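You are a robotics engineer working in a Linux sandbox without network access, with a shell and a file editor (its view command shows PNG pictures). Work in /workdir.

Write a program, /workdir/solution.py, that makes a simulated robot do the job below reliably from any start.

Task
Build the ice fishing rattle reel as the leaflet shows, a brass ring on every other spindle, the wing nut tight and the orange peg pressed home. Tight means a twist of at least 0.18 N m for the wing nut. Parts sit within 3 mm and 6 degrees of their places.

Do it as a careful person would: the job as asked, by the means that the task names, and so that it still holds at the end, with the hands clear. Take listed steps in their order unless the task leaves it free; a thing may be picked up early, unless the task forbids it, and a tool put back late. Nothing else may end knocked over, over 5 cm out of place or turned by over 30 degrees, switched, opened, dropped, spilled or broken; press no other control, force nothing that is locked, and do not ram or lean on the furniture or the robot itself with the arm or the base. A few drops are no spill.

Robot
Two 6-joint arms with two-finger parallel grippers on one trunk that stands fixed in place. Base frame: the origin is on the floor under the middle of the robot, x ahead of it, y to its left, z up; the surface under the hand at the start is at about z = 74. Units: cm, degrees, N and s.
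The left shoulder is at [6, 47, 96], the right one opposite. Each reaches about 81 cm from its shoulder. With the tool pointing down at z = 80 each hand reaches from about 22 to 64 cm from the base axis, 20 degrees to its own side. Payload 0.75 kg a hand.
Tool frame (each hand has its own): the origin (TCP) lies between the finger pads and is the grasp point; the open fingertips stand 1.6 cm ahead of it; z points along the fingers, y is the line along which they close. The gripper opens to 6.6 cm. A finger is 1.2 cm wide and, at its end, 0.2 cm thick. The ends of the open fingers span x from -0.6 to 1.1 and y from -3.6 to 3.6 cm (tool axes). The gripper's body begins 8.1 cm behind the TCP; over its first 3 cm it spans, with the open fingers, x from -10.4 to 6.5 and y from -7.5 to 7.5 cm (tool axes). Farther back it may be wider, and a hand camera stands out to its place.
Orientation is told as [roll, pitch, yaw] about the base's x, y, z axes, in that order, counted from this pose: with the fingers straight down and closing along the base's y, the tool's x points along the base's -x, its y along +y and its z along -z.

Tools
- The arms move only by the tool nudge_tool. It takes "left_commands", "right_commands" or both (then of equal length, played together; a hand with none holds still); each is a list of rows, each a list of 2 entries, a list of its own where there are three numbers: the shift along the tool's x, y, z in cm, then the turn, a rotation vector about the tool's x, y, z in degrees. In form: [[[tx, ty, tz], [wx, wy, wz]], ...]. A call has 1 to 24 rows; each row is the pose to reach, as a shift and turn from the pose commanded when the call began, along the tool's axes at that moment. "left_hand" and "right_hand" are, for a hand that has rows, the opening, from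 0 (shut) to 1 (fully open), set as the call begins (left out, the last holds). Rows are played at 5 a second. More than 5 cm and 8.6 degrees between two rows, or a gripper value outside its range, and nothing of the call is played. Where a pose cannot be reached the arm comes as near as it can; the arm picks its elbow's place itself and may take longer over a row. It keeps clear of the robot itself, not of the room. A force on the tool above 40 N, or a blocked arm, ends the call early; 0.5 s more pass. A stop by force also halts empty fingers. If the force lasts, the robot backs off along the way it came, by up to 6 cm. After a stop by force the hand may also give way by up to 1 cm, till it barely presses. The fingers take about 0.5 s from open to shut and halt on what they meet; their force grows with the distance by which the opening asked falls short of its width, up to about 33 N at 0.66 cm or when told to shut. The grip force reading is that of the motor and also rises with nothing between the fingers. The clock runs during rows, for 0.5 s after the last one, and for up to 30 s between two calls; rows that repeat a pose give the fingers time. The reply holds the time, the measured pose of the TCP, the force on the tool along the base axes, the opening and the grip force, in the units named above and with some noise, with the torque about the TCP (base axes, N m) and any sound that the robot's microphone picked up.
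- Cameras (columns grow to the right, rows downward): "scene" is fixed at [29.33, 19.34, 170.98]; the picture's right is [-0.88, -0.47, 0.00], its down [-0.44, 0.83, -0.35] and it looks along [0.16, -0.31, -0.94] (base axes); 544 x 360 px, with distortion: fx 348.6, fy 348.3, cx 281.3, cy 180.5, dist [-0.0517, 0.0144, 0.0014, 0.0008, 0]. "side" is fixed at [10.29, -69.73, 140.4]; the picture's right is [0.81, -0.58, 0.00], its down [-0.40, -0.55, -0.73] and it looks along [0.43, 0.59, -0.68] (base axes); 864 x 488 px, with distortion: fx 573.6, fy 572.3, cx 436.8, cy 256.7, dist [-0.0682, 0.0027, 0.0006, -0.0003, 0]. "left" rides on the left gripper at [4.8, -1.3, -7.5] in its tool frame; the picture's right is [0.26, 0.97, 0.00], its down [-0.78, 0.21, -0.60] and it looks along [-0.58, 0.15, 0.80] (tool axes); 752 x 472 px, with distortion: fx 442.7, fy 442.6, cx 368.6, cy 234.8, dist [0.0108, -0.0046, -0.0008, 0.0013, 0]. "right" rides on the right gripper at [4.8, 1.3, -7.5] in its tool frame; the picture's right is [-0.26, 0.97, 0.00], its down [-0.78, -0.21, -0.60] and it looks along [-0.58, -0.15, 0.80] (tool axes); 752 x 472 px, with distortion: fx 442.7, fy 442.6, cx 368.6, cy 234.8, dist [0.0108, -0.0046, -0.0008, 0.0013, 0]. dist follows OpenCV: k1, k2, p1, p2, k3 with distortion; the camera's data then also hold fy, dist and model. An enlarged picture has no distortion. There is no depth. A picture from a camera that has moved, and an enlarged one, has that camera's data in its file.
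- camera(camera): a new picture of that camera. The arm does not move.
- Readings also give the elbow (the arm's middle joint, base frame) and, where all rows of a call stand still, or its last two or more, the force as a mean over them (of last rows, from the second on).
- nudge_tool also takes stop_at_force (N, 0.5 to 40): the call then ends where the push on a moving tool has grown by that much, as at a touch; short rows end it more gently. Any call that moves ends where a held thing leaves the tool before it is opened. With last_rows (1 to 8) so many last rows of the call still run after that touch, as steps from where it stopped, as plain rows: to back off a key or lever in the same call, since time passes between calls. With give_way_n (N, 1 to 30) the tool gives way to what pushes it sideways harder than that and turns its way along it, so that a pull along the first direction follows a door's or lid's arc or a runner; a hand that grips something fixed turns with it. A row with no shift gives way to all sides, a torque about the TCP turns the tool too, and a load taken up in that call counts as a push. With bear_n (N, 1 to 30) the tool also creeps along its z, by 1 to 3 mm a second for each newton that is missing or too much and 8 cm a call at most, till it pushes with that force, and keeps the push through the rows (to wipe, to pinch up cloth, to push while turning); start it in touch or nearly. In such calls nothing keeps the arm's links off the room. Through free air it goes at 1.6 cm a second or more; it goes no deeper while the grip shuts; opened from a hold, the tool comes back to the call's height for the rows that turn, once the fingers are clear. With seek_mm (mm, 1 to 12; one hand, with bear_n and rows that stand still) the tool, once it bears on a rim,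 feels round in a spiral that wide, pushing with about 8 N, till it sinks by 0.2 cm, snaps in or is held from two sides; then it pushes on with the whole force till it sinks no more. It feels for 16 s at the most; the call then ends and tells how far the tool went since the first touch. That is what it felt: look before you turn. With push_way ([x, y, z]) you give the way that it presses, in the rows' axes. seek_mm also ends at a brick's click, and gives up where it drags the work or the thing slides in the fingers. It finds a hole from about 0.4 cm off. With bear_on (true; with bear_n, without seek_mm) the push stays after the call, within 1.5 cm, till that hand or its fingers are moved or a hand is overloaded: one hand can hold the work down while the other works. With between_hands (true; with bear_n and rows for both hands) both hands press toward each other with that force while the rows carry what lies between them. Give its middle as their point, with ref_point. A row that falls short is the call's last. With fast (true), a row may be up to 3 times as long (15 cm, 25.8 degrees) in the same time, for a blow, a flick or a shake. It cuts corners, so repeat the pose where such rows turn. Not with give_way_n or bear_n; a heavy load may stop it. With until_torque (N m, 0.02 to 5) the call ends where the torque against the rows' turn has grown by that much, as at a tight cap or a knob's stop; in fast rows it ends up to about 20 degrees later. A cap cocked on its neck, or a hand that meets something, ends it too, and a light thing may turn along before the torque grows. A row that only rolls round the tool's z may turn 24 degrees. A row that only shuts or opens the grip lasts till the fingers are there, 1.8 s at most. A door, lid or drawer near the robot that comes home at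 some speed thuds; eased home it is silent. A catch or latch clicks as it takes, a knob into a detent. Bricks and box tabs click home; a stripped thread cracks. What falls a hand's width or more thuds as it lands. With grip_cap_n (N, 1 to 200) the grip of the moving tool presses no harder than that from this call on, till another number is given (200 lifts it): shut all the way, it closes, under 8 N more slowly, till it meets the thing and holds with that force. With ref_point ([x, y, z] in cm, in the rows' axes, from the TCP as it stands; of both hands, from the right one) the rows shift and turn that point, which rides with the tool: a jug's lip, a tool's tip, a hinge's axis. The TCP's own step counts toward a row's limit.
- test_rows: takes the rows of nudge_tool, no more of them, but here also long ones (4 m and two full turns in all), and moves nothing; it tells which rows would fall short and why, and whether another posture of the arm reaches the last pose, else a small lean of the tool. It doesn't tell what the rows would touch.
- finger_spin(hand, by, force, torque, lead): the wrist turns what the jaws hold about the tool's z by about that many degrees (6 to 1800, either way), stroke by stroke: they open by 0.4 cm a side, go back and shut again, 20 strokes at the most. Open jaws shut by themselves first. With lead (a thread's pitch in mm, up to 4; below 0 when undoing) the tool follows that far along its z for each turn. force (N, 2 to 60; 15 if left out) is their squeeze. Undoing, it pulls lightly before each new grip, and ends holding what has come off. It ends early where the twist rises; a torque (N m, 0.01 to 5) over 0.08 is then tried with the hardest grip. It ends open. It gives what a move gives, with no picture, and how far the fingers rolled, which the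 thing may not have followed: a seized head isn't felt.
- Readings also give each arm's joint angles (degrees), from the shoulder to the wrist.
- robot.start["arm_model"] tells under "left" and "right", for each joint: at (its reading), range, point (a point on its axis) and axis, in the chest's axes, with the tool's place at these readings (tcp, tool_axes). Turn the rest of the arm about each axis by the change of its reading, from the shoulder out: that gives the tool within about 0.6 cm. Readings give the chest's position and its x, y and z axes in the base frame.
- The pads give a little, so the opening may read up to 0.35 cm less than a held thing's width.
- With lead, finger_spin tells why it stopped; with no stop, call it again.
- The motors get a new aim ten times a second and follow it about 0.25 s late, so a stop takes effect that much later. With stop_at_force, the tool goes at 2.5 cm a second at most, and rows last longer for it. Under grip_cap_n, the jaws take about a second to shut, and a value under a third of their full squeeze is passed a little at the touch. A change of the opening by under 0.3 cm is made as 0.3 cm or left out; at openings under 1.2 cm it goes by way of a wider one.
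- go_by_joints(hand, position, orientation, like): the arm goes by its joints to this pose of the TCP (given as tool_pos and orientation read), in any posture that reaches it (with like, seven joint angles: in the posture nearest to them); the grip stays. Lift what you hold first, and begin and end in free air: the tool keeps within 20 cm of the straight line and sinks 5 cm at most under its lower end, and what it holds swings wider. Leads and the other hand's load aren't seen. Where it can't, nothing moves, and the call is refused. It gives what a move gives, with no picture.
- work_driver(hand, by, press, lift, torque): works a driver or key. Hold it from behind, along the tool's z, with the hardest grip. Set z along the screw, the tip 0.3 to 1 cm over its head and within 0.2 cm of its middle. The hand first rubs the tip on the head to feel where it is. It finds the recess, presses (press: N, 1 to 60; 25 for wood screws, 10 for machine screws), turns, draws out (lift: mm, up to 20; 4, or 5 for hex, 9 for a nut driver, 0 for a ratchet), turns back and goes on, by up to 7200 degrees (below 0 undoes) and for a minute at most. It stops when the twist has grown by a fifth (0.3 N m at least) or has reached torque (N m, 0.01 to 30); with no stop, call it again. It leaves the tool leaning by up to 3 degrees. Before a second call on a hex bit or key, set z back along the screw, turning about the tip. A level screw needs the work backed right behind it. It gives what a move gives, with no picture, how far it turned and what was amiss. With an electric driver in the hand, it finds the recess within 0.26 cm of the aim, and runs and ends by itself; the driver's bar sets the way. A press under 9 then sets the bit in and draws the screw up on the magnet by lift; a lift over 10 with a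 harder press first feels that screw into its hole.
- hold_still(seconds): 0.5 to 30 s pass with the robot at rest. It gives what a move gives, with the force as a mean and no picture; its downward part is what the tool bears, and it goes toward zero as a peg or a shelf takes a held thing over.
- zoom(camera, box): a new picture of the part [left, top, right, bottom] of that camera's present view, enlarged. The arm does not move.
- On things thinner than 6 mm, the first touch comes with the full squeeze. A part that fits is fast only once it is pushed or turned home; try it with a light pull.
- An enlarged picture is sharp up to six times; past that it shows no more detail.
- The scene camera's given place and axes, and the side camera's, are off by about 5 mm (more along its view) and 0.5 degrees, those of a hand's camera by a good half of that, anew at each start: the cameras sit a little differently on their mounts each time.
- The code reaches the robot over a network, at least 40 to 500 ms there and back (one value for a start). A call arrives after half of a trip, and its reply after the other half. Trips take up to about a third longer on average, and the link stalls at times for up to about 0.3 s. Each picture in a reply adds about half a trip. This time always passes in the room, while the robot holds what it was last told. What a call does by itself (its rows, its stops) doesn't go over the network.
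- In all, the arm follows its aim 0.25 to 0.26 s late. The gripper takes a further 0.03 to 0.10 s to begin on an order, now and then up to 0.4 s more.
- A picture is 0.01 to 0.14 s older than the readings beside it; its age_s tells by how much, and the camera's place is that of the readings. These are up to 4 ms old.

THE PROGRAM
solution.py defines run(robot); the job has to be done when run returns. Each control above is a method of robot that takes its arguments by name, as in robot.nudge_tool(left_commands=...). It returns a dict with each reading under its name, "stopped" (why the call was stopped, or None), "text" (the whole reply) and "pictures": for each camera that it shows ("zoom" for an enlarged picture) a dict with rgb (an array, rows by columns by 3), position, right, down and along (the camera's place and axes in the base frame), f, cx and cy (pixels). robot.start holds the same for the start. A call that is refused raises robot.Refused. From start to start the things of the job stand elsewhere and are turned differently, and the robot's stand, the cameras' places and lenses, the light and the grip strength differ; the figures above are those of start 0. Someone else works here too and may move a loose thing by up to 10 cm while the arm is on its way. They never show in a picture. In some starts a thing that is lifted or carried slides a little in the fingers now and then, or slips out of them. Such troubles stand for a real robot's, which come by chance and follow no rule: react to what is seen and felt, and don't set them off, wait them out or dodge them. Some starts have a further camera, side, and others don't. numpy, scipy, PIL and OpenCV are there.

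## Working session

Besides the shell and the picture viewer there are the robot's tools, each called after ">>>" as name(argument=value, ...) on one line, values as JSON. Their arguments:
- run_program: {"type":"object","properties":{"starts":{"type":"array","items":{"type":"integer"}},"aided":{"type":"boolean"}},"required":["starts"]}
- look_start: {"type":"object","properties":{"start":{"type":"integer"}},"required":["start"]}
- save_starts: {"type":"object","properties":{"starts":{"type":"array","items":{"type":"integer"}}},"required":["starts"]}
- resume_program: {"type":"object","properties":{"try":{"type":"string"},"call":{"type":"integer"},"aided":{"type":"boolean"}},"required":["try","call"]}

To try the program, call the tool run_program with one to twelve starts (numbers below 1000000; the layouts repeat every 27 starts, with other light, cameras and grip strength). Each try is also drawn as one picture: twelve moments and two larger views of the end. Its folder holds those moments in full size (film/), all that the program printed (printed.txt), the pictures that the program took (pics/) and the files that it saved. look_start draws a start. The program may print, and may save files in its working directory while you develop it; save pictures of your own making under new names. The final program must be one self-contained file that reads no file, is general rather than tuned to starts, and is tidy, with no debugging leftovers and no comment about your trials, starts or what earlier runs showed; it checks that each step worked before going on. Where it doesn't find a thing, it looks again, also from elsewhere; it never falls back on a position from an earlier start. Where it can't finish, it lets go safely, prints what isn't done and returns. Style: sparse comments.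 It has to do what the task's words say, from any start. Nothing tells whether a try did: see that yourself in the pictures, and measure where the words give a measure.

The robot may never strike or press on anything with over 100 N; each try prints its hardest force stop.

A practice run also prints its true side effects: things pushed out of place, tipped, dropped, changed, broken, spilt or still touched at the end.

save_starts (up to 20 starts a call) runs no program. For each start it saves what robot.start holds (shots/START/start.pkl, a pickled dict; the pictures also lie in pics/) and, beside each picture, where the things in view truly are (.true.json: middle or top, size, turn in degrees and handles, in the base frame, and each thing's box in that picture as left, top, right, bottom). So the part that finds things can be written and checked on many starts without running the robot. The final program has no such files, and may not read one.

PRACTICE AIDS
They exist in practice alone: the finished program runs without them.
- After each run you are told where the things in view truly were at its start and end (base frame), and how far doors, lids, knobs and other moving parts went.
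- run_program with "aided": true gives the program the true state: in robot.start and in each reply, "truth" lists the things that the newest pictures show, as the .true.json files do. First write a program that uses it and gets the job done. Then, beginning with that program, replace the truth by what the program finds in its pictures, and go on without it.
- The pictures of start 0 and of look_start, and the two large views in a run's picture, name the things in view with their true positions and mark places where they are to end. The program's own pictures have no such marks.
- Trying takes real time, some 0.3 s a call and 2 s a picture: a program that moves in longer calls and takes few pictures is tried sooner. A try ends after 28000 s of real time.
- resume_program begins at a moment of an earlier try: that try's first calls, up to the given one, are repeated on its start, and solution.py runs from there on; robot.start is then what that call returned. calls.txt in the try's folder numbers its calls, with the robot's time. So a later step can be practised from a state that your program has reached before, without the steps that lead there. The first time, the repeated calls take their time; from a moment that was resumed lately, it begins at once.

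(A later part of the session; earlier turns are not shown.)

>>> run_program(starts=[407,408,409,410,411,412,413,414,415,416,417,418])

```text
start 407: the program ran to its end; ended at 1161 s after 473 calls; force stops 0; side effects: none; picture: runs/078_start407/film.png
truly, at the start (base frame, cm): reel arm middle [51.6, 0.0, 80.5], turned 133.0 degrees; nylon spacer middle [27.4, -4.0, 74.6], turned 52.0 degrees; reel disc middle [38.5, 28.0, 75.2], turned -166.0 degrees; reel disc middle [58.1, 23.8, 75.2], turned 53.0 degrees; hub sleeve middle [26.2, 5.7, 75.6], turned -154.0 degrees; cage spindle middle [45.5, -21.8, 78.5], turned -77.0 degrees; cage spindle middle [49.7, -20.8, 78.5], turned -77.0 degrees; cage spindle middle [46.4, -25.7, 78.5], turned -77.0 degrees; cage spindle middle [50.7, -24.7, 78.5], turned -77.0 degrees; cage spindle middle [47.3, -29.6, 78.5], turned -77.0 degrees; cage spindle middle [51.6, -28.6, 78.5], turned -77.0 degrees; rattle ring middle [26.5, -21.9, 74.6], turned -177.0 degrees; rattle ring middle [63.9, -15.3, 74.6], turned 134.0 degrees; rattle ring middle [32.6, 2.8, 74.6], turned 68.0 degrees; drag washer middle [35.0, -19.7, 76.2], turned -83.0 degrees; steel collar middle [35.6, -24.2, 76.2], turned -83.0 degrees
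truly, at the end (base frame, cm): reel arm middle [42.0, -2.5, 80.5], turned 87.0 degrees; nylon spacer middle [41.7, -8.3, 76.6], turned 103.0 degrees; reel disc middle [41.7, -8.3, 84.0], turned 98.0 degrees; reel disc middle [41.7, -8.3, 78.4], turned -81.0 degrees; hub sleeve middle [41.7, -8.3, 81.2], turned 99.0 degrees; cage spindle middle [41.1, -3.9, 80.5], turned -138.0 degrees; cage spindle middle [38.2, -11.0, 80.5], turned -80.0 degrees; cage spindle middle [45.8, -9.9, 80.5], turned -126.0 degrees; cage spindle middle [37.6, -6.6, 80.5], turned -71.0 degrees; cage spindle middle [45.1, -5.6, 80.5], turned -71.0 degrees; cage spindle middle [42.3, -12.6, 80.5], turned -48.0 degrees; rattle ring middle [42.2, -12.7, 78.8], turned 54.0 degrees; rattle ring middle [37.6, -6.6, 78.8], turned 97.0 degrees; rattle ring middle [45.0, -5.6, 78.8], turned 47.0 degrees; drag washer middle [41.7, -8.3, 85.4], turned -125.0 degrees; steel collar middle [41.7, -8.3, 85.8], turned -169.0 degrees
the disc slipped out of the fingers; looking again
the fingers did not close on the disc; looking again
The rattle reel is built.

start 408: the program ran to its end; ended at 1618 s after 675 calls; force stops 0; side effects: none; picture: runs/078_start408/film.png
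truly, at the start (base frame, cm): reel arm middle [34.4, 7.4, 80.5], turned -88.0 degrees; nylon spacer middle [55.2, 4.8, 74.6], turned -142.0 degrees; reel disc middle [27.7, 38.8, 75.2], turned 9.0 degrees; reel disc middle [47.7, 36.6, 75.2], turned -122.0 degrees; hub sleeve middle [25.6, 26.4, 75.6], turned 149.0 degrees; cage spindle middle [48.2, -9.4, 78.5], turned -97.0 degrees; cage spindle middle [52.6, -9.9, 78.5], turned -97.0 degrees; cage spindle middle [47.7, -13.4, 78.5], turned -97.0 degrees; cage spindle middle [52.1, -13.9, 78.5], turned -97.0 degrees; cage spindle middle [47.3, -17.4, 78.5], turned -97.0 degrees; cage spindle middle [51.7, -17.9, 78.5], turned -97.0 degrees; rattle ring middle [41.1, -9.2, 74.6], turned -51.0 degrees; rattle ring middle [31.7, -34.2, 74.6], turned 173.0 degrees; rattle ring middle [46.0, 9.4, 74.6], turned -170.0 degrees; drag washer middle [25.9, -12.8, 76.2], turned -100.0 degrees; steel collar middle [25.1, -17.3, 76.2], turned -100.0 degrees
truly, at the end (base frame, cm): reel arm middle [29.9, 2.6, 80.5], turned -103.0 degrees; nylon spacer middle [31.2, 8.3, 76.6], turned 130.0 degrees; reel disc middle [31.2, 8.3, 78.4], turned 75.0 degrees; reel disc middle [31.2, 8.3, 84.0], turned -166.0 degrees; hub sleeve middle [31.2, 8.3, 81.2], turned 118.0 degrees; cage spindle middle [34.2, 5.1, 80.5], turned -60.0 degrees; cage spindle middle [30.0, 4.0, 80.5], turned -74.0 degrees; cage spindle middle [35.4, 9.4, 80.5], turned 1.0 degrees; cage spindle middle [26.9, 7.1, 80.5], turned -97.0 degrees; cage spindle middle [32.3, 12.5, 80.5], turned -30.0 degrees; cage spindle middle [28.1, 11.4, 80.5], turned -77.0 degrees; rattle ring middle [34.2, 5.0, 78.8], turned 25.0 degrees; rattle ring middle [26.8,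 7.1, 78.8], turned -83.0 degrees; rattle ring middle [32.4, 12.6, 78.8], turned 174.0 degrees; drag washer middle [31.2, 8.3, 85.4], turned -151.0 degrees; steel collar middle [31.2, 8.3, 85.8], turned 136.0 degrees
the collar is not down on its seat; looking again
the collar is not where it was; looking again
the collar is not where it was; looking again
the collar is not where it was; looking again
the fingers did not close on the collar; looking again
the collar is not where it was; looking again
The rattle reel is built.

start 409: the program ran to its end; ended at 1069 s after 462 calls; force stops 0; side effects: none; picture: runs/078_start409/film.png
truly, at the start (base frame, cm): reel arm middle [53.5, 14.4, 80.5], turned -123.0 degrees; nylon spacer middle [28.4, 12.2, 74.6], turned 10.0 degrees; reel disc middle [38.7, 37.8, 75.2], turned -109.0 degrees; reel disc middle [54.7, 38.6, 75.2], turned -173.0 degrees; hub sleeve middle [39.5, 17.6, 75.6], turned 170.0 degrees; cage spindle middle [50.7, -7.6, 78.5], turned -90.0 degrees; cage spindle middle [55.1, -7.7, 78.5], turned -90.0 degrees; cage spindle middle [50.6, -11.6, 78.5], turned -90.0 degrees; cage spindle middle [55.0, -11.7, 78.5], turned -90.0 degrees; cage spindle middle [50.6, -15.6, 78.5], turned -90.0 degrees; cage spindle middle [55.0, -15.7, 78.5], turned -90.0 degrees; rattle ring middle [31.9, 3.0, 74.6], turned -41.0 degrees; rattle ring middle [37.5, 1.0, 74.6], turned -112.0 degrees; rattle ring middle [37.9, -11.0, 74.6], turned 40.0 degrees; drag washer middle [29.7, -5.0, 76.2], turned -109.0 degrees; steel collar middle [28.3, -9.2, 76.2], turned -109.0 degrees
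truly, at the end (base frame, cm): reel arm middle [39.5, 2.0, 80.5], turned -106.0 degrees; nylon spacer middle [41.1, 7.6, 76.6], turned -37.0 degrees; reel disc middle [41.1, 7.6, 78.4], turned -95.0 degrees; reel disc middle [41.1, 7.5, 84.0], turned 145.0 degrees; hub sleeve middle [41.1, 7.6, 81.2], turned 168.0 degrees; cage spindle middle [41.5, 11.9, 80.5], turned 160.0 degrees; cage spindle middle [40.7, 3.1, 80.5], turned -79.0 degrees; cage spindle middle [37.4, 10.1, 80.5], turned -82.0 degrees; cage spindle middle [37.1, 5.7, 80.5], turned -67.0 degrees; cage spindle middle [44.7, 5.0, 80.5], turned -37.0 degrees; cage spindle middle [45.0, 9.4, 80.5], turned -169.0 degrees; rattle ring middle [45.0, 9.5, 78.8], turned -165.0 degrees; rattle ring middle [40.7, 3.3, 78.8], turned -56.0 degrees; rattle ring middle [37.6, 10.1, 78.8], turned 109.0 degrees; drag washer middle [41.1, 7.5, 85.4], turned -48.0 degrees; steel collar middle [41.1, 7.5, 85.8], turned -18.0 degrees
The rattle reel is built.

start 410: the program ran to its end; ended at 1143 s after 507 calls; force stops 0; side effects: none; picture: runs/078_start410/film.png
truly, at the start (base frame, cm): reel arm middle [49.7, 9.7, 80.5], turned -43.0 degrees; nylon spacer middle [36.7, 35.1, 74.6], turned 117.0 degrees; reel disc middle [49.0, 32.4, 75.2], turned 88.0 degrees; reel disc middle [63.0, 38.0, 75.2], turned -2.0 degrees; hub sleeve middle [65.8, 23.2, 75.6], turned -168.0 degrees; cage spindle middle [56.2, -8.8, 78.5], turned -99.0 degrees; cage spindle middle [60.5, -9.6, 78.5], turned -99.0 degrees; cage spindle middle [55.5, -12.8, 78.5], turned -99.0 degrees; cage spindle middle [59.9, -13.5, 78.5], turned -99.0 degrees; cage spindle middle [54.9, -16.7, 78.5], turned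 -99.0 degrees; cage spindle middle [59.2, -17.4, 78.5], turned -99.0 degrees; rattle ring middle [66.9, -15.4, 74.6], turned -94.0 degrees; rattle ring middle [30.7, -4.8, 74.6], turned 166.0 degrees; rattle ring middle [47.1, -7.9, 74.6], turned 6.0 degrees; drag washer middle [39.0, -9.0, 76.2], turned -102.0 degrees; steel collar middle [38.1, -13.4, 76.2], turned -102.0 degrees
truly, at the end (base frame, cm): reel arm middle [35.3, 3.0, 80.5], turned -49.0 degrees; nylon spacer middle [31.5, 7.5, 76.6], turned 72.0 degrees; reel disc middle [31.5, 7.5, 78.4], turned 74.0 degrees; reel disc middle [31.5, 7.5, 84.0], turned -47.0 degrees; hub sleeve middle [31.5, 7.5, 81.2], turned 123.0 degrees; cage spindle middle [34.5, 4.3, 80.5], turned -67.0 degrees; cage spindle middle [30.2, 3.3, 80.5], turned 101.0 degrees; cage spindle middle [35.7, 8.5, 80.5], turned -55.0 degrees; cage spindle middle [27.2, 6.5, 80.5], turned 2.0 degrees; cage spindle middle [32.7, 11.7, 80.5], turned -55.0 degrees; cage spindle middle [28.4, 10.7, 80.5], turned -83.0 degrees; rattle ring middle [30.2, 3.3, 78.8], turned -46.0 degrees; rattle ring middle [35.7, 8.6, 78.8], turned 60.0 degrees; rattle ring middle [28.3, 10.7, 78.8], turned -19.0 degrees; drag washer middle [31.5, 7.5, 85.4], turned -128.0 degrees; steel collar middle [31.5, 7.5, 85.8], turned -129.0 degrees
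the disc slipped out of the fingers; looking again
the spindle is not down on its seat; looking again
The rattle reel is built.

start 411: the program ran to its end; ended at 1103 s after 447 calls; force stops 0; side effects: none; picture: runs/078_start411/film.png
truly, at the start (base frame, cm): reel arm middle [36.6, 3.5, 80.5], turned -94.0 degrees; nylon spacer middle [49.2, 1.9, 74.6], turned -76.0 degrees; reel disc middle [31.2, 26.0, 75.2], turned -142.0 degrees; reel disc middle [48.1, 23.6, 75.2], turned 92.0 degrees; hub sleeve middle [24.9, 3.6, 75.6], turned -100.0 degrees; cage spindle middle [37.4, -19.8, 78.5], turned -114.0 degrees; cage spindle middle [41.5, -21.6, 78.5], turned -114.0 degrees; cage spindle middle [35.8, -23.4, 78.5], turned -114.0 degrees; cage spindle middle [39.8, -25.2, 78.5], turned -114.0 degrees; cage spindle middle [34.2, -27.1, 78.5], turned -114.0 degrees; cage spindle middle [38.2, -28.9, 78.5], turned -114.0 degrees; rattle ring middle [51.6, 11.0, 74.6], turned -90.0 degrees; rattle ring middle [51.0, -4.2, 74.6], turned 2.0 degrees; rattle ring middle [52.7, -22.1, 74.6], turned 128.0 degrees; drag washer middle [22.9, -14.4, 76.2], turned -65.0 degrees; steel collar middle [24.8, -18.5, 76.2], turned -65.0 degrees
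truly, at the end (base frame, cm): reel arm middle [36.5, 3.6, 80.5], turned -95.0 degrees; nylon spacer middle [37.1, 9.4, 76.6], turned -112.0 degrees; reel disc middle [37.1, 9.4, 78.4], turned 148.0 degrees; reel disc middle [37.0, 9.4, 84.0], turned 88.0 degrees; hub sleeve middle [37.1, 9.4, 81.2], turned 4.0 degrees; cage spindle middle [36.9, 4.9, 80.5], turned -135.0 degrees; cage spindle middle [33.1, 7.3, 80.5], turned -122.0 degrees; cage spindle middle [40.8, 7.0, 80.5], turned -123.0 degrees; cage spindle middle [33.3, 11.7, 80.5], turned -152.0 degrees; cage spindle middle [37.2, 13.7, 80.5], turned -174.0 degrees; cage spindle middle [40.9, 11.4, 80.5], turned -156.0 degrees; rattle ring middle [37.2, 13.8, 78.8], turned -137.0 degrees; rattle ring middle [40.8, 7.0, 78.8], turned 31.0 degrees; rattle ring middle [33.3, 7.2, 78.8], turned 111.0 degrees; drag washer middle [37.0, 9.3, 85.4], turned -156.0 degrees; steel collar middle [37.0, 9.4, 85.8], turned -113.0 degrees
the peg is not where it was; looking again
The rattle reel is built.

start 412: the program ran to its end; ended at 3400 s after 1055 calls; force stops 0; side effects: none; picture: runs/078_start412/film.png
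truly, at the start (base frame, cm): reel arm middle [47.4, 13.6, 80.5], turned -65.0 degrees; nylon spacer middle [22.5, 9.4, 74.6], turned -77.0 degrees; reel disc middle [27.8, 33.8, 75.2], turned 14.0 degrees; reel disc middle [48.2, 42.6, 75.2], turned -10.0 degrees; hub sleeve middle [32.7, -7.3, 75.6], turned 103.0 degrees; cage spindle middle [36.2, -14.6, 78.5], turned -89.0 degrees; cage spindle middle [40.6, -14.5, 78.5], turned -89.0 degrees; cage spindle middle [36.3, -18.6, 78.5], turned -89.0 degrees; cage spindle middle [40.7, -18.5, 78.5], turned -89.0 degrees; cage spindle middle [36.3, -22.6, 78.5], turned -89.0 degrees; cage spindle middle [40.7, -22.5, 78.5], turned -89.0 degrees; rattle ring middle [25.2, 19.4, 74.6], turned -157.0 degrees; rattle ring middle [47.1, -11.3, 74.6], turned 27.0 degrees; rattle ring middle [28.3, -1.7, 74.6], turned 72.0 degrees; drag washer middle [25.8, -8.7, 76.2], turned -89.0 degrees; steel collar middle [25.8, -13.2, 76.2], turned -89.0 degrees
truly, at the end (base frame, cm): reel arm middle [38.4, 1.1, 80.5], turned -62.0 degrees; nylon spacer middle [22.5, 9.4, 74.6], turned -77.0 degrees; reel disc middle [27.8, 33.8, 75.2], turned 14.0 degrees; reel disc middle [48.2, 42.6, 75.2], turned -10.0 degrees; hub sleeve middle [32.7, -7.3, 75.6], turned 103.0 degrees; cage spindle middle [36.2, -14.6, 78.5], turned -89.0 degrees; cage spindle middle [40.6, -14.5, 78.5], turned -89.0 degrees; cage spindle middle [36.3, -18.6, 78.5], turned -89.0 degrees; cage spindle middle [40.7, -18.5, 78.5], turned -89.0 degrees; cage spindle middle [36.3, -22.6, 78.5], turned -89.0 degrees; cage spindle middle [40.7, -22.5, 78.5], turned -89.0 degrees; rattle ring middle [25.2, 19.4, 74.6], turned -157.0 degrees; rattle ring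 middle [47.1, -11.3, 74.6], turned 27.0 degrees; rattle ring middle [28.3, -1.7, 74.6], turned 72.0 degrees; drag washer middle [25.8, -8.7, 76.2], turned -89.0 degrees; steel collar middle [25.8, -13.2, 76.2], turned -89.0 degrees
the reel arm is not where it was; looking again
no spacer is to be seen; looking again
no spacer is to be seen; looking again
no spacer is to be seen; looking again
no spacer is to be seen; looking again
no spacer is to be seen; looking again
no spacer is to be seen; looking again
no spacer is to be seen; looking again
no spacer is to be seen; looking again
Stopped: too many attempts have failed. Not done: spacer (1 to fit), disc (2 to fit), sleeve (1 to fit), spindle (6 to fit), ring (3 to fit), washer (1 to fit), collar (1 to fit), wing nut (1 to fit), peg (1 to fit), tightening the wing nut, pressing the peg home.

start 413: the program ran to its end; ended at 1728 s after 889 calls; force stops 0; side effects: none; picture: runs/078_start413/film.png
truly, at the start (base frame, cm): reel arm middle [40.2, 5.5, 80.5], turned -90.0 degrees; nylon spacer middle [26.8, 12.4, 74.6], turned -106.0 degrees; reel disc middle [35.9, 27.8, 75.2], turned -69.0 degrees; reel disc middle [53.5, 19.4, 75.2], turned 88.0 degrees; hub sleeve middle [26.0, -3.9, 75.6], turned 133.0 degrees; cage spindle middle [49.8, -19.3, 78.5], turned -104.0 degrees; cage spindle middle [54.1, -20.4, 78.5], turned -104.0 degrees; cage spindle middle [48.8, -23.2, 78.5], turned -104.0 degrees; cage spindle middle [53.1, -24.3, 78.5], turned -104.0 degrees; cage spindle middle [47.8, -27.1, 78.5], turned -104.0 degrees; cage spindle middle [52.1, -28.2, 78.5], turned -104.0 degrees; rattle ring middle [41.3, -31.9, 74.6], turned -149.0 degrees; rattle ring middle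 [59.0, -4.9, 74.6], turned 168.0 degrees; rattle ring middle [36.1, -33.7, 74.6], turned 115.0 degrees; drag washer middle [30.4, -10.0, 76.2], turned -94.0 degrees; steel collar middle [30.1, -14.5, 76.2], turned -94.0 degrees
truly, at the end (base frame, cm): reel arm middle [35.4, -0.7, 81.6], turned -111.0 degrees; nylon spacer middle [26.8, 12.4, 74.6], turned -106.0 degrees; reel disc middle [35.9, 27.8, 75.2], turned -69.0 degrees; reel disc middle [53.5, 19.4, 75.2], turned 88.0 degrees; hub sleeve middle [26.0, -3.9, 75.6], turned 133.0 degrees; cage spindle middle [49.8, -19.3, 78.5], turned -104.0 degrees; cage spindle middle [54.1, -20.4, 78.5], turned -104.0 degrees; cage spindle middle [48.8, -23.2, 78.5], turned -104.0 degrees; cage spindle middle [53.1, -24.3, 78.5], turned -104.0 degrees; cage spindle middle [47.8, -27.1, 78.5], turned -104.0 degrees; cage spindle middle [52.1, -28.2, 78.5], turned -104.0 degrees; rattle ring middle [41.3, -31.9, 74.6], turned -149.0 degrees; rattle ring middle [59.0, -4.9, 74.6], turned 168.0 degrees; rattle ring middle [36.1, -33.7, 74.6], turned 115.0 degrees; drag washer middle [30.3, -10.5, 76.2], turned -94.0 degrees; steel collar middle [30.1, -14.5, 76.2], turned -94.0 degrees
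the reel arm is not where it was put; looking again
the reel arm is not to be seen; looking again
the reel arm is not to be seen; looking again
the reel arm is not to be seen; looking again
the reel arm is not to be seen; looking again
the reel arm is not where it was; looking again
the reel arm is not to be seen; looking again
the reel arm is not to be seen; looking again
the reel arm is not to be seen; looking again
the reel arm is not to be seen; looking again
the reel arm is not to be seen; looking again
the reel arm is not to be seen; looking again
the reel arm is not to be seen; looking again
the reel arm is not to be seen; looking again
the reel arm is not to be seen; looking again
the reel arm is not to be seen; looking again
the reel arm is not to be seen; looking again
the reel arm is not where it was; looking again
the reel arm is not to be seen; looking again
the reel arm is not where it was; looking again
the reel arm is not to be seen; looking again
the reel arm is not to be seen; looking again
the reel arm is not where it was; looking again
the reel arm is not to be seen; looking again
Stopped: too many attempts have failed. Not done: spacer (1 to fit), disc (2 to fit), sleeve (1 to fit), spindle (6 to fit), ring (3 to fit), washer (1 to fit), collar (1 to fit), wing nut (1 to fit), peg (1 to fit), tightening the wing nut, pressing the peg home.

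start 414: the program ran to its end; ended at 937 s after 440 calls; force stops 0; side effects: none; picture: runs/078_start414/film.png
truly, at the start (base frame, cm): reel arm middle [50.9, 9.7, 80.5], turned -71.0 degrees; nylon spacer middle [27.6, 10.4, 74.6], turned 12.0 degrees; reel disc middle [30.2, 35.3, 75.2], turned -93.0 degrees; reel disc middle [60.6, 42.7, 75.2], turned 26.0 degrees; hub sleeve middle [49.4, 25.5, 75.6], turned 1.0 degrees; cage spindle middle [50.6, -9.6, 78.5], turned -80.0 degrees; cage spindle middle [55.0, -8.9, 78.5], turned -80.0 degrees; cage spindle middle [51.3, -13.5, 78.5], turned -80.0 degrees; cage spindle middle [55.6, -12.8, 78.5], turned -80.0 degrees; cage spindle middle [52.0, -17.5, 78.5], turned -80.0 degrees; cage spindle middle [56.3, -16.7, 78.5], turned -80.0 degrees; rattle ring middle [30.9, 1.5, 74.6], turned 127.0 degrees; rattle ring middle [66.4, -24.9, 74.6], turned -17.0 degrees; rattle ring middle [43.0, -32.9, 74.6], turned 136.0 degrees; drag washer middle [32.3, -12.5, 76.2], turned -89.0 degrees; steel collar middle [32.3, -17.0, 76.2], turned -89.0 degrees
truly, at the end (base frame, cm): reel arm middle [35.2, 0.7, 80.5], turned -3.0 degrees; nylon spacer middle [29.4, 1.0, 76.6], turned 78.0 degrees; reel disc middle [29.4, 1.0, 78.4], turned -138.0 degrees; reel disc middle [29.3, 1.0, 84.0], turned -18.0 degrees; hub sleeve middle [29.4, 1.0, 81.2], turned -38.0 degrees; cage spindle middle [33.5, -0.4, 80.5], turned -15.0 degrees; cage spindle middle [26.1, -1.9, 80.5], turned -53.0 degrees; cage spindle middle [28.4, 5.3, 80.5], turned -7.0 degrees; cage spindle middle [30.3, -3.3, 80.5], turned -62.0 degrees; cage spindle middle [32.6, 3.9, 80.5], turned -57.0 degrees; cage spindle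 middle [25.1, 2.4, 80.5], turned 53.0 degrees; rattle ring middle [33.4, -0.3, 78.8], turned -177.0 degrees; rattle ring middle [26.0, -2.0, 78.8], turned 70.0 degrees; rattle ring middle [28.3, 5.3, 78.8], turned -107.0 degrees; drag washer middle [29.4, 1.0, 85.4], turned -123.0 degrees; steel collar middle [29.3, 1.0, 85.8], turned -163.0 degrees
The rattle reel is built.

start 415: the program ran to its end; ended at 1050 s after 440 calls; force stops 0; side effects: none; picture: runs/078_start415/film.png
truly, at the start (base frame, cm): reel arm middle [43.6, 17.0, 80.5], turned 107.0 degrees; nylon spacer middle [27.1, 14.8, 74.6], turned -21.0 degrees; reel disc middle [33.8, 40.4, 75.2], turned -97.0 degrees; reel disc middle [52.7, 45.1, 75.2], turned -162.0 degrees; hub sleeve middle [61.1, 21.7, 75.6], turned -115.0 degrees; cage spindle middle [50.3, -5.7, 78.5], turned -85.0 degrees; cage spindle middle [54.7, -5.3, 78.5], turned -85.0 degrees; cage spindle middle [50.6, -9.7, 78.5], turned -85.0 degrees; cage spindle middle [55.0, -9.3, 78.5], turned -85.0 degrees; cage spindle middle [50.9, -13.7, 78.5], turned -85.0 degrees; cage spindle middle [55.3, -13.3, 78.5], turned -85.0 degrees; rattle ring middle [22.6, -12.6, 74.6], turned -121.0 degrees; rattle ring middle [26.8, -24.7, 74.6], turned -53.0 degrees; rattle ring middle [55.3, 4.1, 74.6], turned 69.0 degrees; drag washer middle [37.0, -9.0, 76.2], turned -98.0 degrees; steel collar middle [36.4, -13.5, 76.2], turned -98.0 degrees
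truly, at the end (base frame, cm): reel arm middle [34.9, 0.3, 80.5], turned -15.0 degrees; nylon spacer middle [29.3, 1.7, 76.6], turned -19.0 degrees; reel disc middle [29.2, 1.7, 78.4], turned -165.0 degrees; reel disc middle [29.2, 1.7, 84.0], turned 135.0 degrees; hub sleeve middle [29.2, 1.7, 81.2], turned -141.0 degrees; cage spindle middle [32.3, -1.5, 80.5], turned -61.0 degrees; cage spindle middle [28.0, -2.6, 80.5], turned -32.0 degrees; cage spindle middle [33.5, 2.8, 80.5], turned -2.0 degrees; cage spindle middle [25.0, 0.5, 80.5], turned -43.0 degrees; cage spindle middle [30.4, 5.9, 80.5], turned -47.0 degrees; cage spindle middle [26.1, 4.8, 80.5], turned 13.0 degrees; rattle ring middle [32.3, -1.6, 78.8], turned 179.0 degrees; rattle ring middle [25.1, 0.5, 78.8], turned -23.0 degrees; rattle ring middle [30.4, 5.8, 78.8], turned 9.0 degrees; drag washer middle [29.2, 1.7, 85.4], turned -149.0 degrees; steel collar middle [29.2, 1.7, 85.8], turned -137.0 degrees
the peg is not where it was; looking again
The rattle reel is built.

start 416: the program ran to its end; ended at 1251 s after 530 calls; force stops 0; side effects: none; picture: runs/078_start416/film.png
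truly, at the start (base frame, cm): reel arm middle [43.0, 24.1, 80.5], turned -90.0 degrees; nylon spacer middle [30.7, 15.2, 74.6], turned 79.0 degrees; reel disc middle [40.4, 55.7, 75.2], turned 3.0 degrees; reel disc middle [57.2, 28.9, 75.2], turned -175.0 degrees; hub sleeve middle [32.6, 28.5, 75.6], turned 65.0 degrees; cage spindle middle [52.5, 5.2, 78.5], turned -126.0 degrees; cage spindle middle [56.1, 2.6, 78.5], turned -126.0 degrees; cage spindle middle [50.1, 2.0, 78.5], turned -126.0 degrees; cage spindle middle [53.7, -0.6, 78.5], turned -126.0 degrees; cage spindle middle [47.8, -1.2, 78.5], turned -126.0 degrees; cage spindle middle [51.3, -3.8, 78.5], turned -126.0 degrees; rattle ring middle [53.5, 14.9, 74.6], turned -39.0 degrees; rattle ring middle [37.6, -2.1, 74.6], turned -91.0 degrees; rattle ring middle [31.0, -14.9, 74.6], turned -50.0 degrees; drag washer middle [25.8, 6.3, 76.2], turned -74.0 degrees; steel collar middle [27.0, 2.0, 76.2], turned -74.0 degrees
truly, at the end (base frame, cm): reel arm middle [36.5, 12.4, 80.5], turned 149.0 degrees; nylon spacer middle [41.5, 9.3, 76.6], turned 28.0 degrees; reel disc middle [41.5, 9.3, 84.0], turned -76.0 degrees; reel disc middle [41.5, 9.3, 78.4], turned 165.0 degrees; hub sleeve middle [41.6, 9.3, 81.2], turned 50.0 degrees; cage spindle middle [42.6, 5.0, 80.5], turned -107.0 degrees; cage spindle middle [38.4, 6.2, 80.5], turned -134.0 degrees; cage spindle middle [45.7, 8.1, 80.5], turned -74.0 degrees; cage spindle middle [37.3, 10.5, 80.5], turned -134.0 degrees; cage spindle middle [44.6, 12.4, 80.5], turned -166.0 degrees; cage spindle middle [40.4, 13.5, 80.5], turned -76.0 degrees; rattle ring middle [45.8, 8.1, 78.8], turned -26.0 degrees; rattle ring middle [40.5, 13.5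, 78.8], turned -167.0 degrees; rattle ring middle [38.4, 6.1, 78.8], turned -124.0 degrees; drag washer middle [41.5, 9.3, 85.4], turned -163.0 degrees; steel collar middle [41.5, 9.3, 85.8], turned -154.0 degrees
the peg is not where it was; looking again
The rattle reel is built.

start 417: the program ran to its end; ended at 1049 s after 436 calls; force stops 0; side effects: none; picture: runs/078_start417/film.png
truly, at the start (base frame, cm): reel arm middle [36.5, -1.0, 80.5], turned 90.0 degrees; nylon spacer middle [37.7, -19.8, 74.6], turned 123.0 degrees; reel disc middle [28.3, 24.0, 75.2], turned -160.0 degrees; reel disc middle [48.4, 25.1, 75.2], turned 155.0 degrees; hub sleeve middle [48.9, 13.1, 75.6], turned -166.0 degrees; cage spindle middle [46.4, -23.7, 78.5], turned -63.0 degrees; cage spindle middle [50.3, -21.7, 78.5], turned -63.0 degrees; cage spindle middle [48.2, -27.2, 78.5], turned -63.0 degrees; cage spindle middle [52.1, -25.2, 78.5], turned -63.0 degrees; cage spindle middle [50.1, -30.8, 78.5], turned -63.0 degrees; cage spindle middle [54.0, -28.8, 78.5], turned -63.0 degrees; rattle ring middle [50.5, -9.0, 74.6], turned -62.0 degrees; rattle ring middle [28.9, -34.7, 74.6], turned -108.0 degrees; rattle ring middle [47.7, -47.3, 74.6], turned 151.0 degrees; drag washer middle [26.9, -15.2, 76.2], turned -97.0 degrees; steel collar middle [26.3, -19.7, 76.2], turned -97.0 degrees
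truly, at the end (base frame, cm): reel arm middle [39.1, -4.3, 80.5], turned 99.0 degrees; nylon spacer middle [40.1, -10.0, 76.6], turned -165.0 degrees; reel disc middle [40.1, -10.0, 78.4], turned -68.0 degrees; reel disc middle [40.1, -10.0, 84.0], turned 52.0 degrees; hub sleeve middle [40.1, -10.0, 81.2], turned 142.0 degrees; cage spindle middle [42.8, -6.6, 80.5], turned -37.0 degrees; cage spindle middle [41.7, -14.1, 80.5], turned -38.0 degrees; cage spindle middle [44.5, -10.6, 80.5], turned -70.0 degrees; cage spindle middle [35.7, -9.4, 80.5], turned -38.0 degrees; cage spindle middle [38.5, -5.9, 80.5], turned -8.0 degrees; cage spindle middle [37.4, -13.5, 80.5], turned -36.0 degrees; rattle ring middle [44.4, -10.6, 78.8], turned 5.0 degrees; rattle ring middle [38.5, -5.8, 78.8], turned -12.0 degrees; rattle ring middle [37.5, -13.4, 78.8], turned -157.0 degrees; drag washer middle [40.1, -10.0, 85.3], turned -143.0 degrees; steel collar middle [40.1, -10.0, 85.8], turned -173.0 degrees
The rattle reel is built.

start 418: the program ran to its end; ended at 886 s after 418 calls; force stops 0; side effects: none; picture: runs/078_start418/film.png
truly, at the start (base frame, cm): reel arm middle [35.1, -11.6, 80.5], turned -168.0 degrees; nylon spacer middle [38.6, 0.5, 74.6], turned -3.0 degrees; reel disc middle [40.4, 11.1, 75.2], turned 94.0 degrees; reel disc middle [53.1, 31.6, 75.2], turned 80.0 degrees; hub sleeve middle [38.2, 27.4, 75.6], turned -106.0 degrees; cage spindle middle [43.8, -32.0, 78.5], turned -58.0 degrees; cage spindle middle [47.5, -29.7, 78.5], turned -58.0 degrees; cage spindle middle [45.9, -35.4, 78.5], turned -58.0 degrees; cage spindle middle [49.6, -33.0, 78.5], turned -58.0 degrees; cage spindle middle [48.1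, -38.8, 78.5], turned -58.0 degrees; cage spindle middle [51.8, -36.4, 78.5], turned -58.0 degrees; rattle ring middle [54.3, 2.2, 74.6], turned 120.0 degrees; rattle ring middle [61.6, -32.1, 74.6], turned 25.0 degrees; rattle ring middle [61.1, -10.7, 74.6], turned 157.0 degrees; drag washer middle [35.8, -23.7, 76.2], turned -98.0 degrees; steel collar middle [35.2, -28.1, 76.2], turned -98.0 degrees
truly, at the end (base frame, cm): reel arm middle [34.6, -13.7, 80.5], turned -138.0 degrees; nylon spacer middle [38.9, -9.8, 76.6], turned -66.0 degrees; reel disc middle [39.0, -9.8, 78.4], turned 26.0 degrees; reel disc middle [39.0, -9.8, 84.0], turned -35.0 degrees; hub sleeve middle [39.0, -9.9, 81.2], turned 146.0 degrees; cage spindle middle [43.0, -8.0, 80.5], turned -59.0 degrees; cage spindle middle [35.3, -7.3, 80.5], turned -65.0 degrees; cage spindle middle [39.3, -5.4, 80.5], turned 0.0 degrees; cage spindle middle [38.7, -14.2, 80.5], turned -32.0 degrees; cage spindle middle [42.6, -12.3, 80.5], turned 21.0 degrees; cage spindle middle [35.0, -11.7, 80.5], turned -23.0 degrees; rattle ring middle [43.0, -8.1, 78.8], turned 89.0 degrees; rattle ring middle [38.8, -14.3, 78.8], turned 96.0 degrees; rattle ring middle [35.4, -7.4, 78.8], turned 123.0 degrees; drag washer middle [39.0, -9.8, 85.4], turned -92.0 degrees; steel collar middle [39.0, -9.8, 85.8], turned 177.0 degrees
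The rattle reel is built.
```

```bash
cd /workdir; cp solution.py sol_078.py; ls runs/078_start412/pics | wc -l; ls runs/078_start412/pics | grep png | head -70 | tr '\n' ' '; echo; head -50 runs/078_start412/calls.txt | tr '\n' ';'; echo; ls runs/078_start413/pics | grep png | head -50 | tr '\n' ' '; head -60 runs/078_start413/calls.txt | tr '\n' ';'
```

```text
1056
000_left.png 000_right.png 000_scene.png 000_side.png 007_scene.png 008_zoom.png 009_zoom.png 010_zoom.png 011_zoom.png 012_zoom.png 013_zoom.png 014_zoom.png 015_zoom.png 016_zoom.png 018_zoom.png 021_left.png 025_zoom.png 028_zoom.png 033_scene.png 034_zoom.png 035_zoom.png 036_zoom.png 037_zoom.png 038_zoom.png 039_zoom.png 040_zoom.png 041_zoom.png 042_zoom.png 044_zoom.png 047_zoom.png 050_zoom.png 052_left.png 055_left.png 058_left.png 061_left.png 064_left.png 067_left.png 070_left.png 072_left.png 076_left.png 079_left.png 081_left.png 083_left.png 086_left.png 088_left.png 091_left.png 096_right.png 098_right.png 1001_right.png 1003_zoom.png 1005_zoom.png 1007_right.png 1010_scene.png 1011_zoom.png 1012_zoom.png 1013_zoom.png 1014_zoom.png 1015_zoom.png 1016_zoom.png 1017_zoom.png 1018_zoom.png 1019_zoom.png 1020_zoom.png 1022_left.png 1024_left.png 1026_left.png 1028_left.png 102_right.png 1030_left.png 1033_left.png 
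1 1.1 s go_by_joints;2 5.2 s nudge_tool;3 6.3 s go_by_joints;4 10.2 s nudge_tool;5 10.6 s camera;6 11.3 s zoom;7 11.9 s zoom;8 12.5 s zoom;9 13.1 s zoom;10 13.7 s zoom;11 14.2 s zoom;12 14.8 s zoom;13 15.4 s zoom;14 15.9 s zoom;15 16.5 s zoom;16 36.6 s nudge_tool;17 37.0 s camera;18 40.8 s nudge_tool;19 46.2 s nudge_tool;20 46.6 s zoom;21 51.4 s nudge_tool;22 51.7 s zoom;23 55.5 s nudge_tool;24 61.2 s nudge_tool;25 62.3 s nudge_tool;26 62.7 s camera;27 63.4 s zoom;28 64.0 s zoom;29 64.6 s zoom;30 65.2 s zoom;31 65.8 s zoom;32 66.4 s zoom;33 67.0 s zoom;34 67.6 s zoom;35 68.2 s zoom;36 68.8 s zoom;37 76.4 s nudge_tool;38 76.8 s zoom;39 81.5 s nudge_tool;40 81.9 s zoom;41 86.2 s nudge_tool;42 86.5 s camera;43 89.9 s nudge_tool;44 90.2 s camera;45 95.0 s nudge_tool;46 95.3 s camera;47 108.6 s nudge_tool;48 109.0 s camera;49 116.1 s nudge_tool;50 116.5 s camera;
000_left.png 000_right.png 000_scene.png 000_side.png 006_scene.png 007_zoom.png 008_zoom.png 009_zoom.png 010_zoom.png 011_zoom.png 012_zoom.png 013_zoom.png 014_zoom.png 015_zoom.png 018_right.png 020_zoom.png 024_zoom.png 027_zoom.png 030_zoom.png 036_left.png 038_left.png 041_left.png 049_left.png 052_left.png 056_scene.png 057_zoom.png 058_zoom.png 059_zoom.png 060_zoom.png 061_zoom.png 062_zoom.png 063_zoom.png 064_zoom.png 065_zoom.png 068_zoom.png 070_zoom.png 073_left.png 075_left.png 077_left.png 080_left.png 082_left.png 085_left.png 088_right.png 091_right.png 093_right.png 095_right.png 098_right.png 100_right.png 104_scene.png 105_zoom.png 1 1.0 s go_by_joints;2 4.6 s nudge_tool;3 5.5 s go_by_joints;4 8.7 s nudge_tool;5 8.8 s camera;6 9.2 s zoom;7 9.4 s zoom;8 9.6 s zoom;9 9.9 s zoom;10 10.1 s zoom;11 10.3 s zoom;12 10.5 s zoom;13 10.8 s zoom;14 11.0 s zoom;15 33.2 s nudge_tool;16 33.3 s camera;17 38.1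 s nudge_tool;18 38.2 s zoom;19 43.5 s nudge_tool;20 47.7 s nudge_tool;21 47.8 s zoom;22 53.6 s nudge_tool;23 53.7 s zoom;24 65.6 s nudge_tool;25 65.7 s zoom;26 68.7 s nudge_tool;27 70.1 s nudge_tool;28 71.7 s nudge_tool;29 73.5 s nudge_tool;30 73.6 s camera;31 76.1 s nudge_tool;32 76.2 s camera;33 80.3 s nudge_tool;34 80.4 s camera;35 84.9 s nudge_tool;36 86.3 s nudge_tool;37 88.3 s nudge_tool;38 89.9 s nudge_tool;39 91.8 s nudge_tool;40 91.8 s camera;41 99.0 s nudge_tool;42 99.1 s camera;43 104.6 s nudge_tool;44 108.6 s nudge_tool;45 108.7 s camera;46 109.0 s zoom;47 109.2 s zoom;48 109.4 s zoom;49 109.6 s zoom;50 109.9 s zoom;51 110.1 s zoom;52 110.3 s zoom;53 110.5 s zoom;54 110.7 s zoom;55 119.3 s nudge_tool;56 119.4 s zoom;57 124.9 s nudge_tool;58 125.0 s zoom;59 132.0 s nudge_tool;60 132.1 s camera;
```

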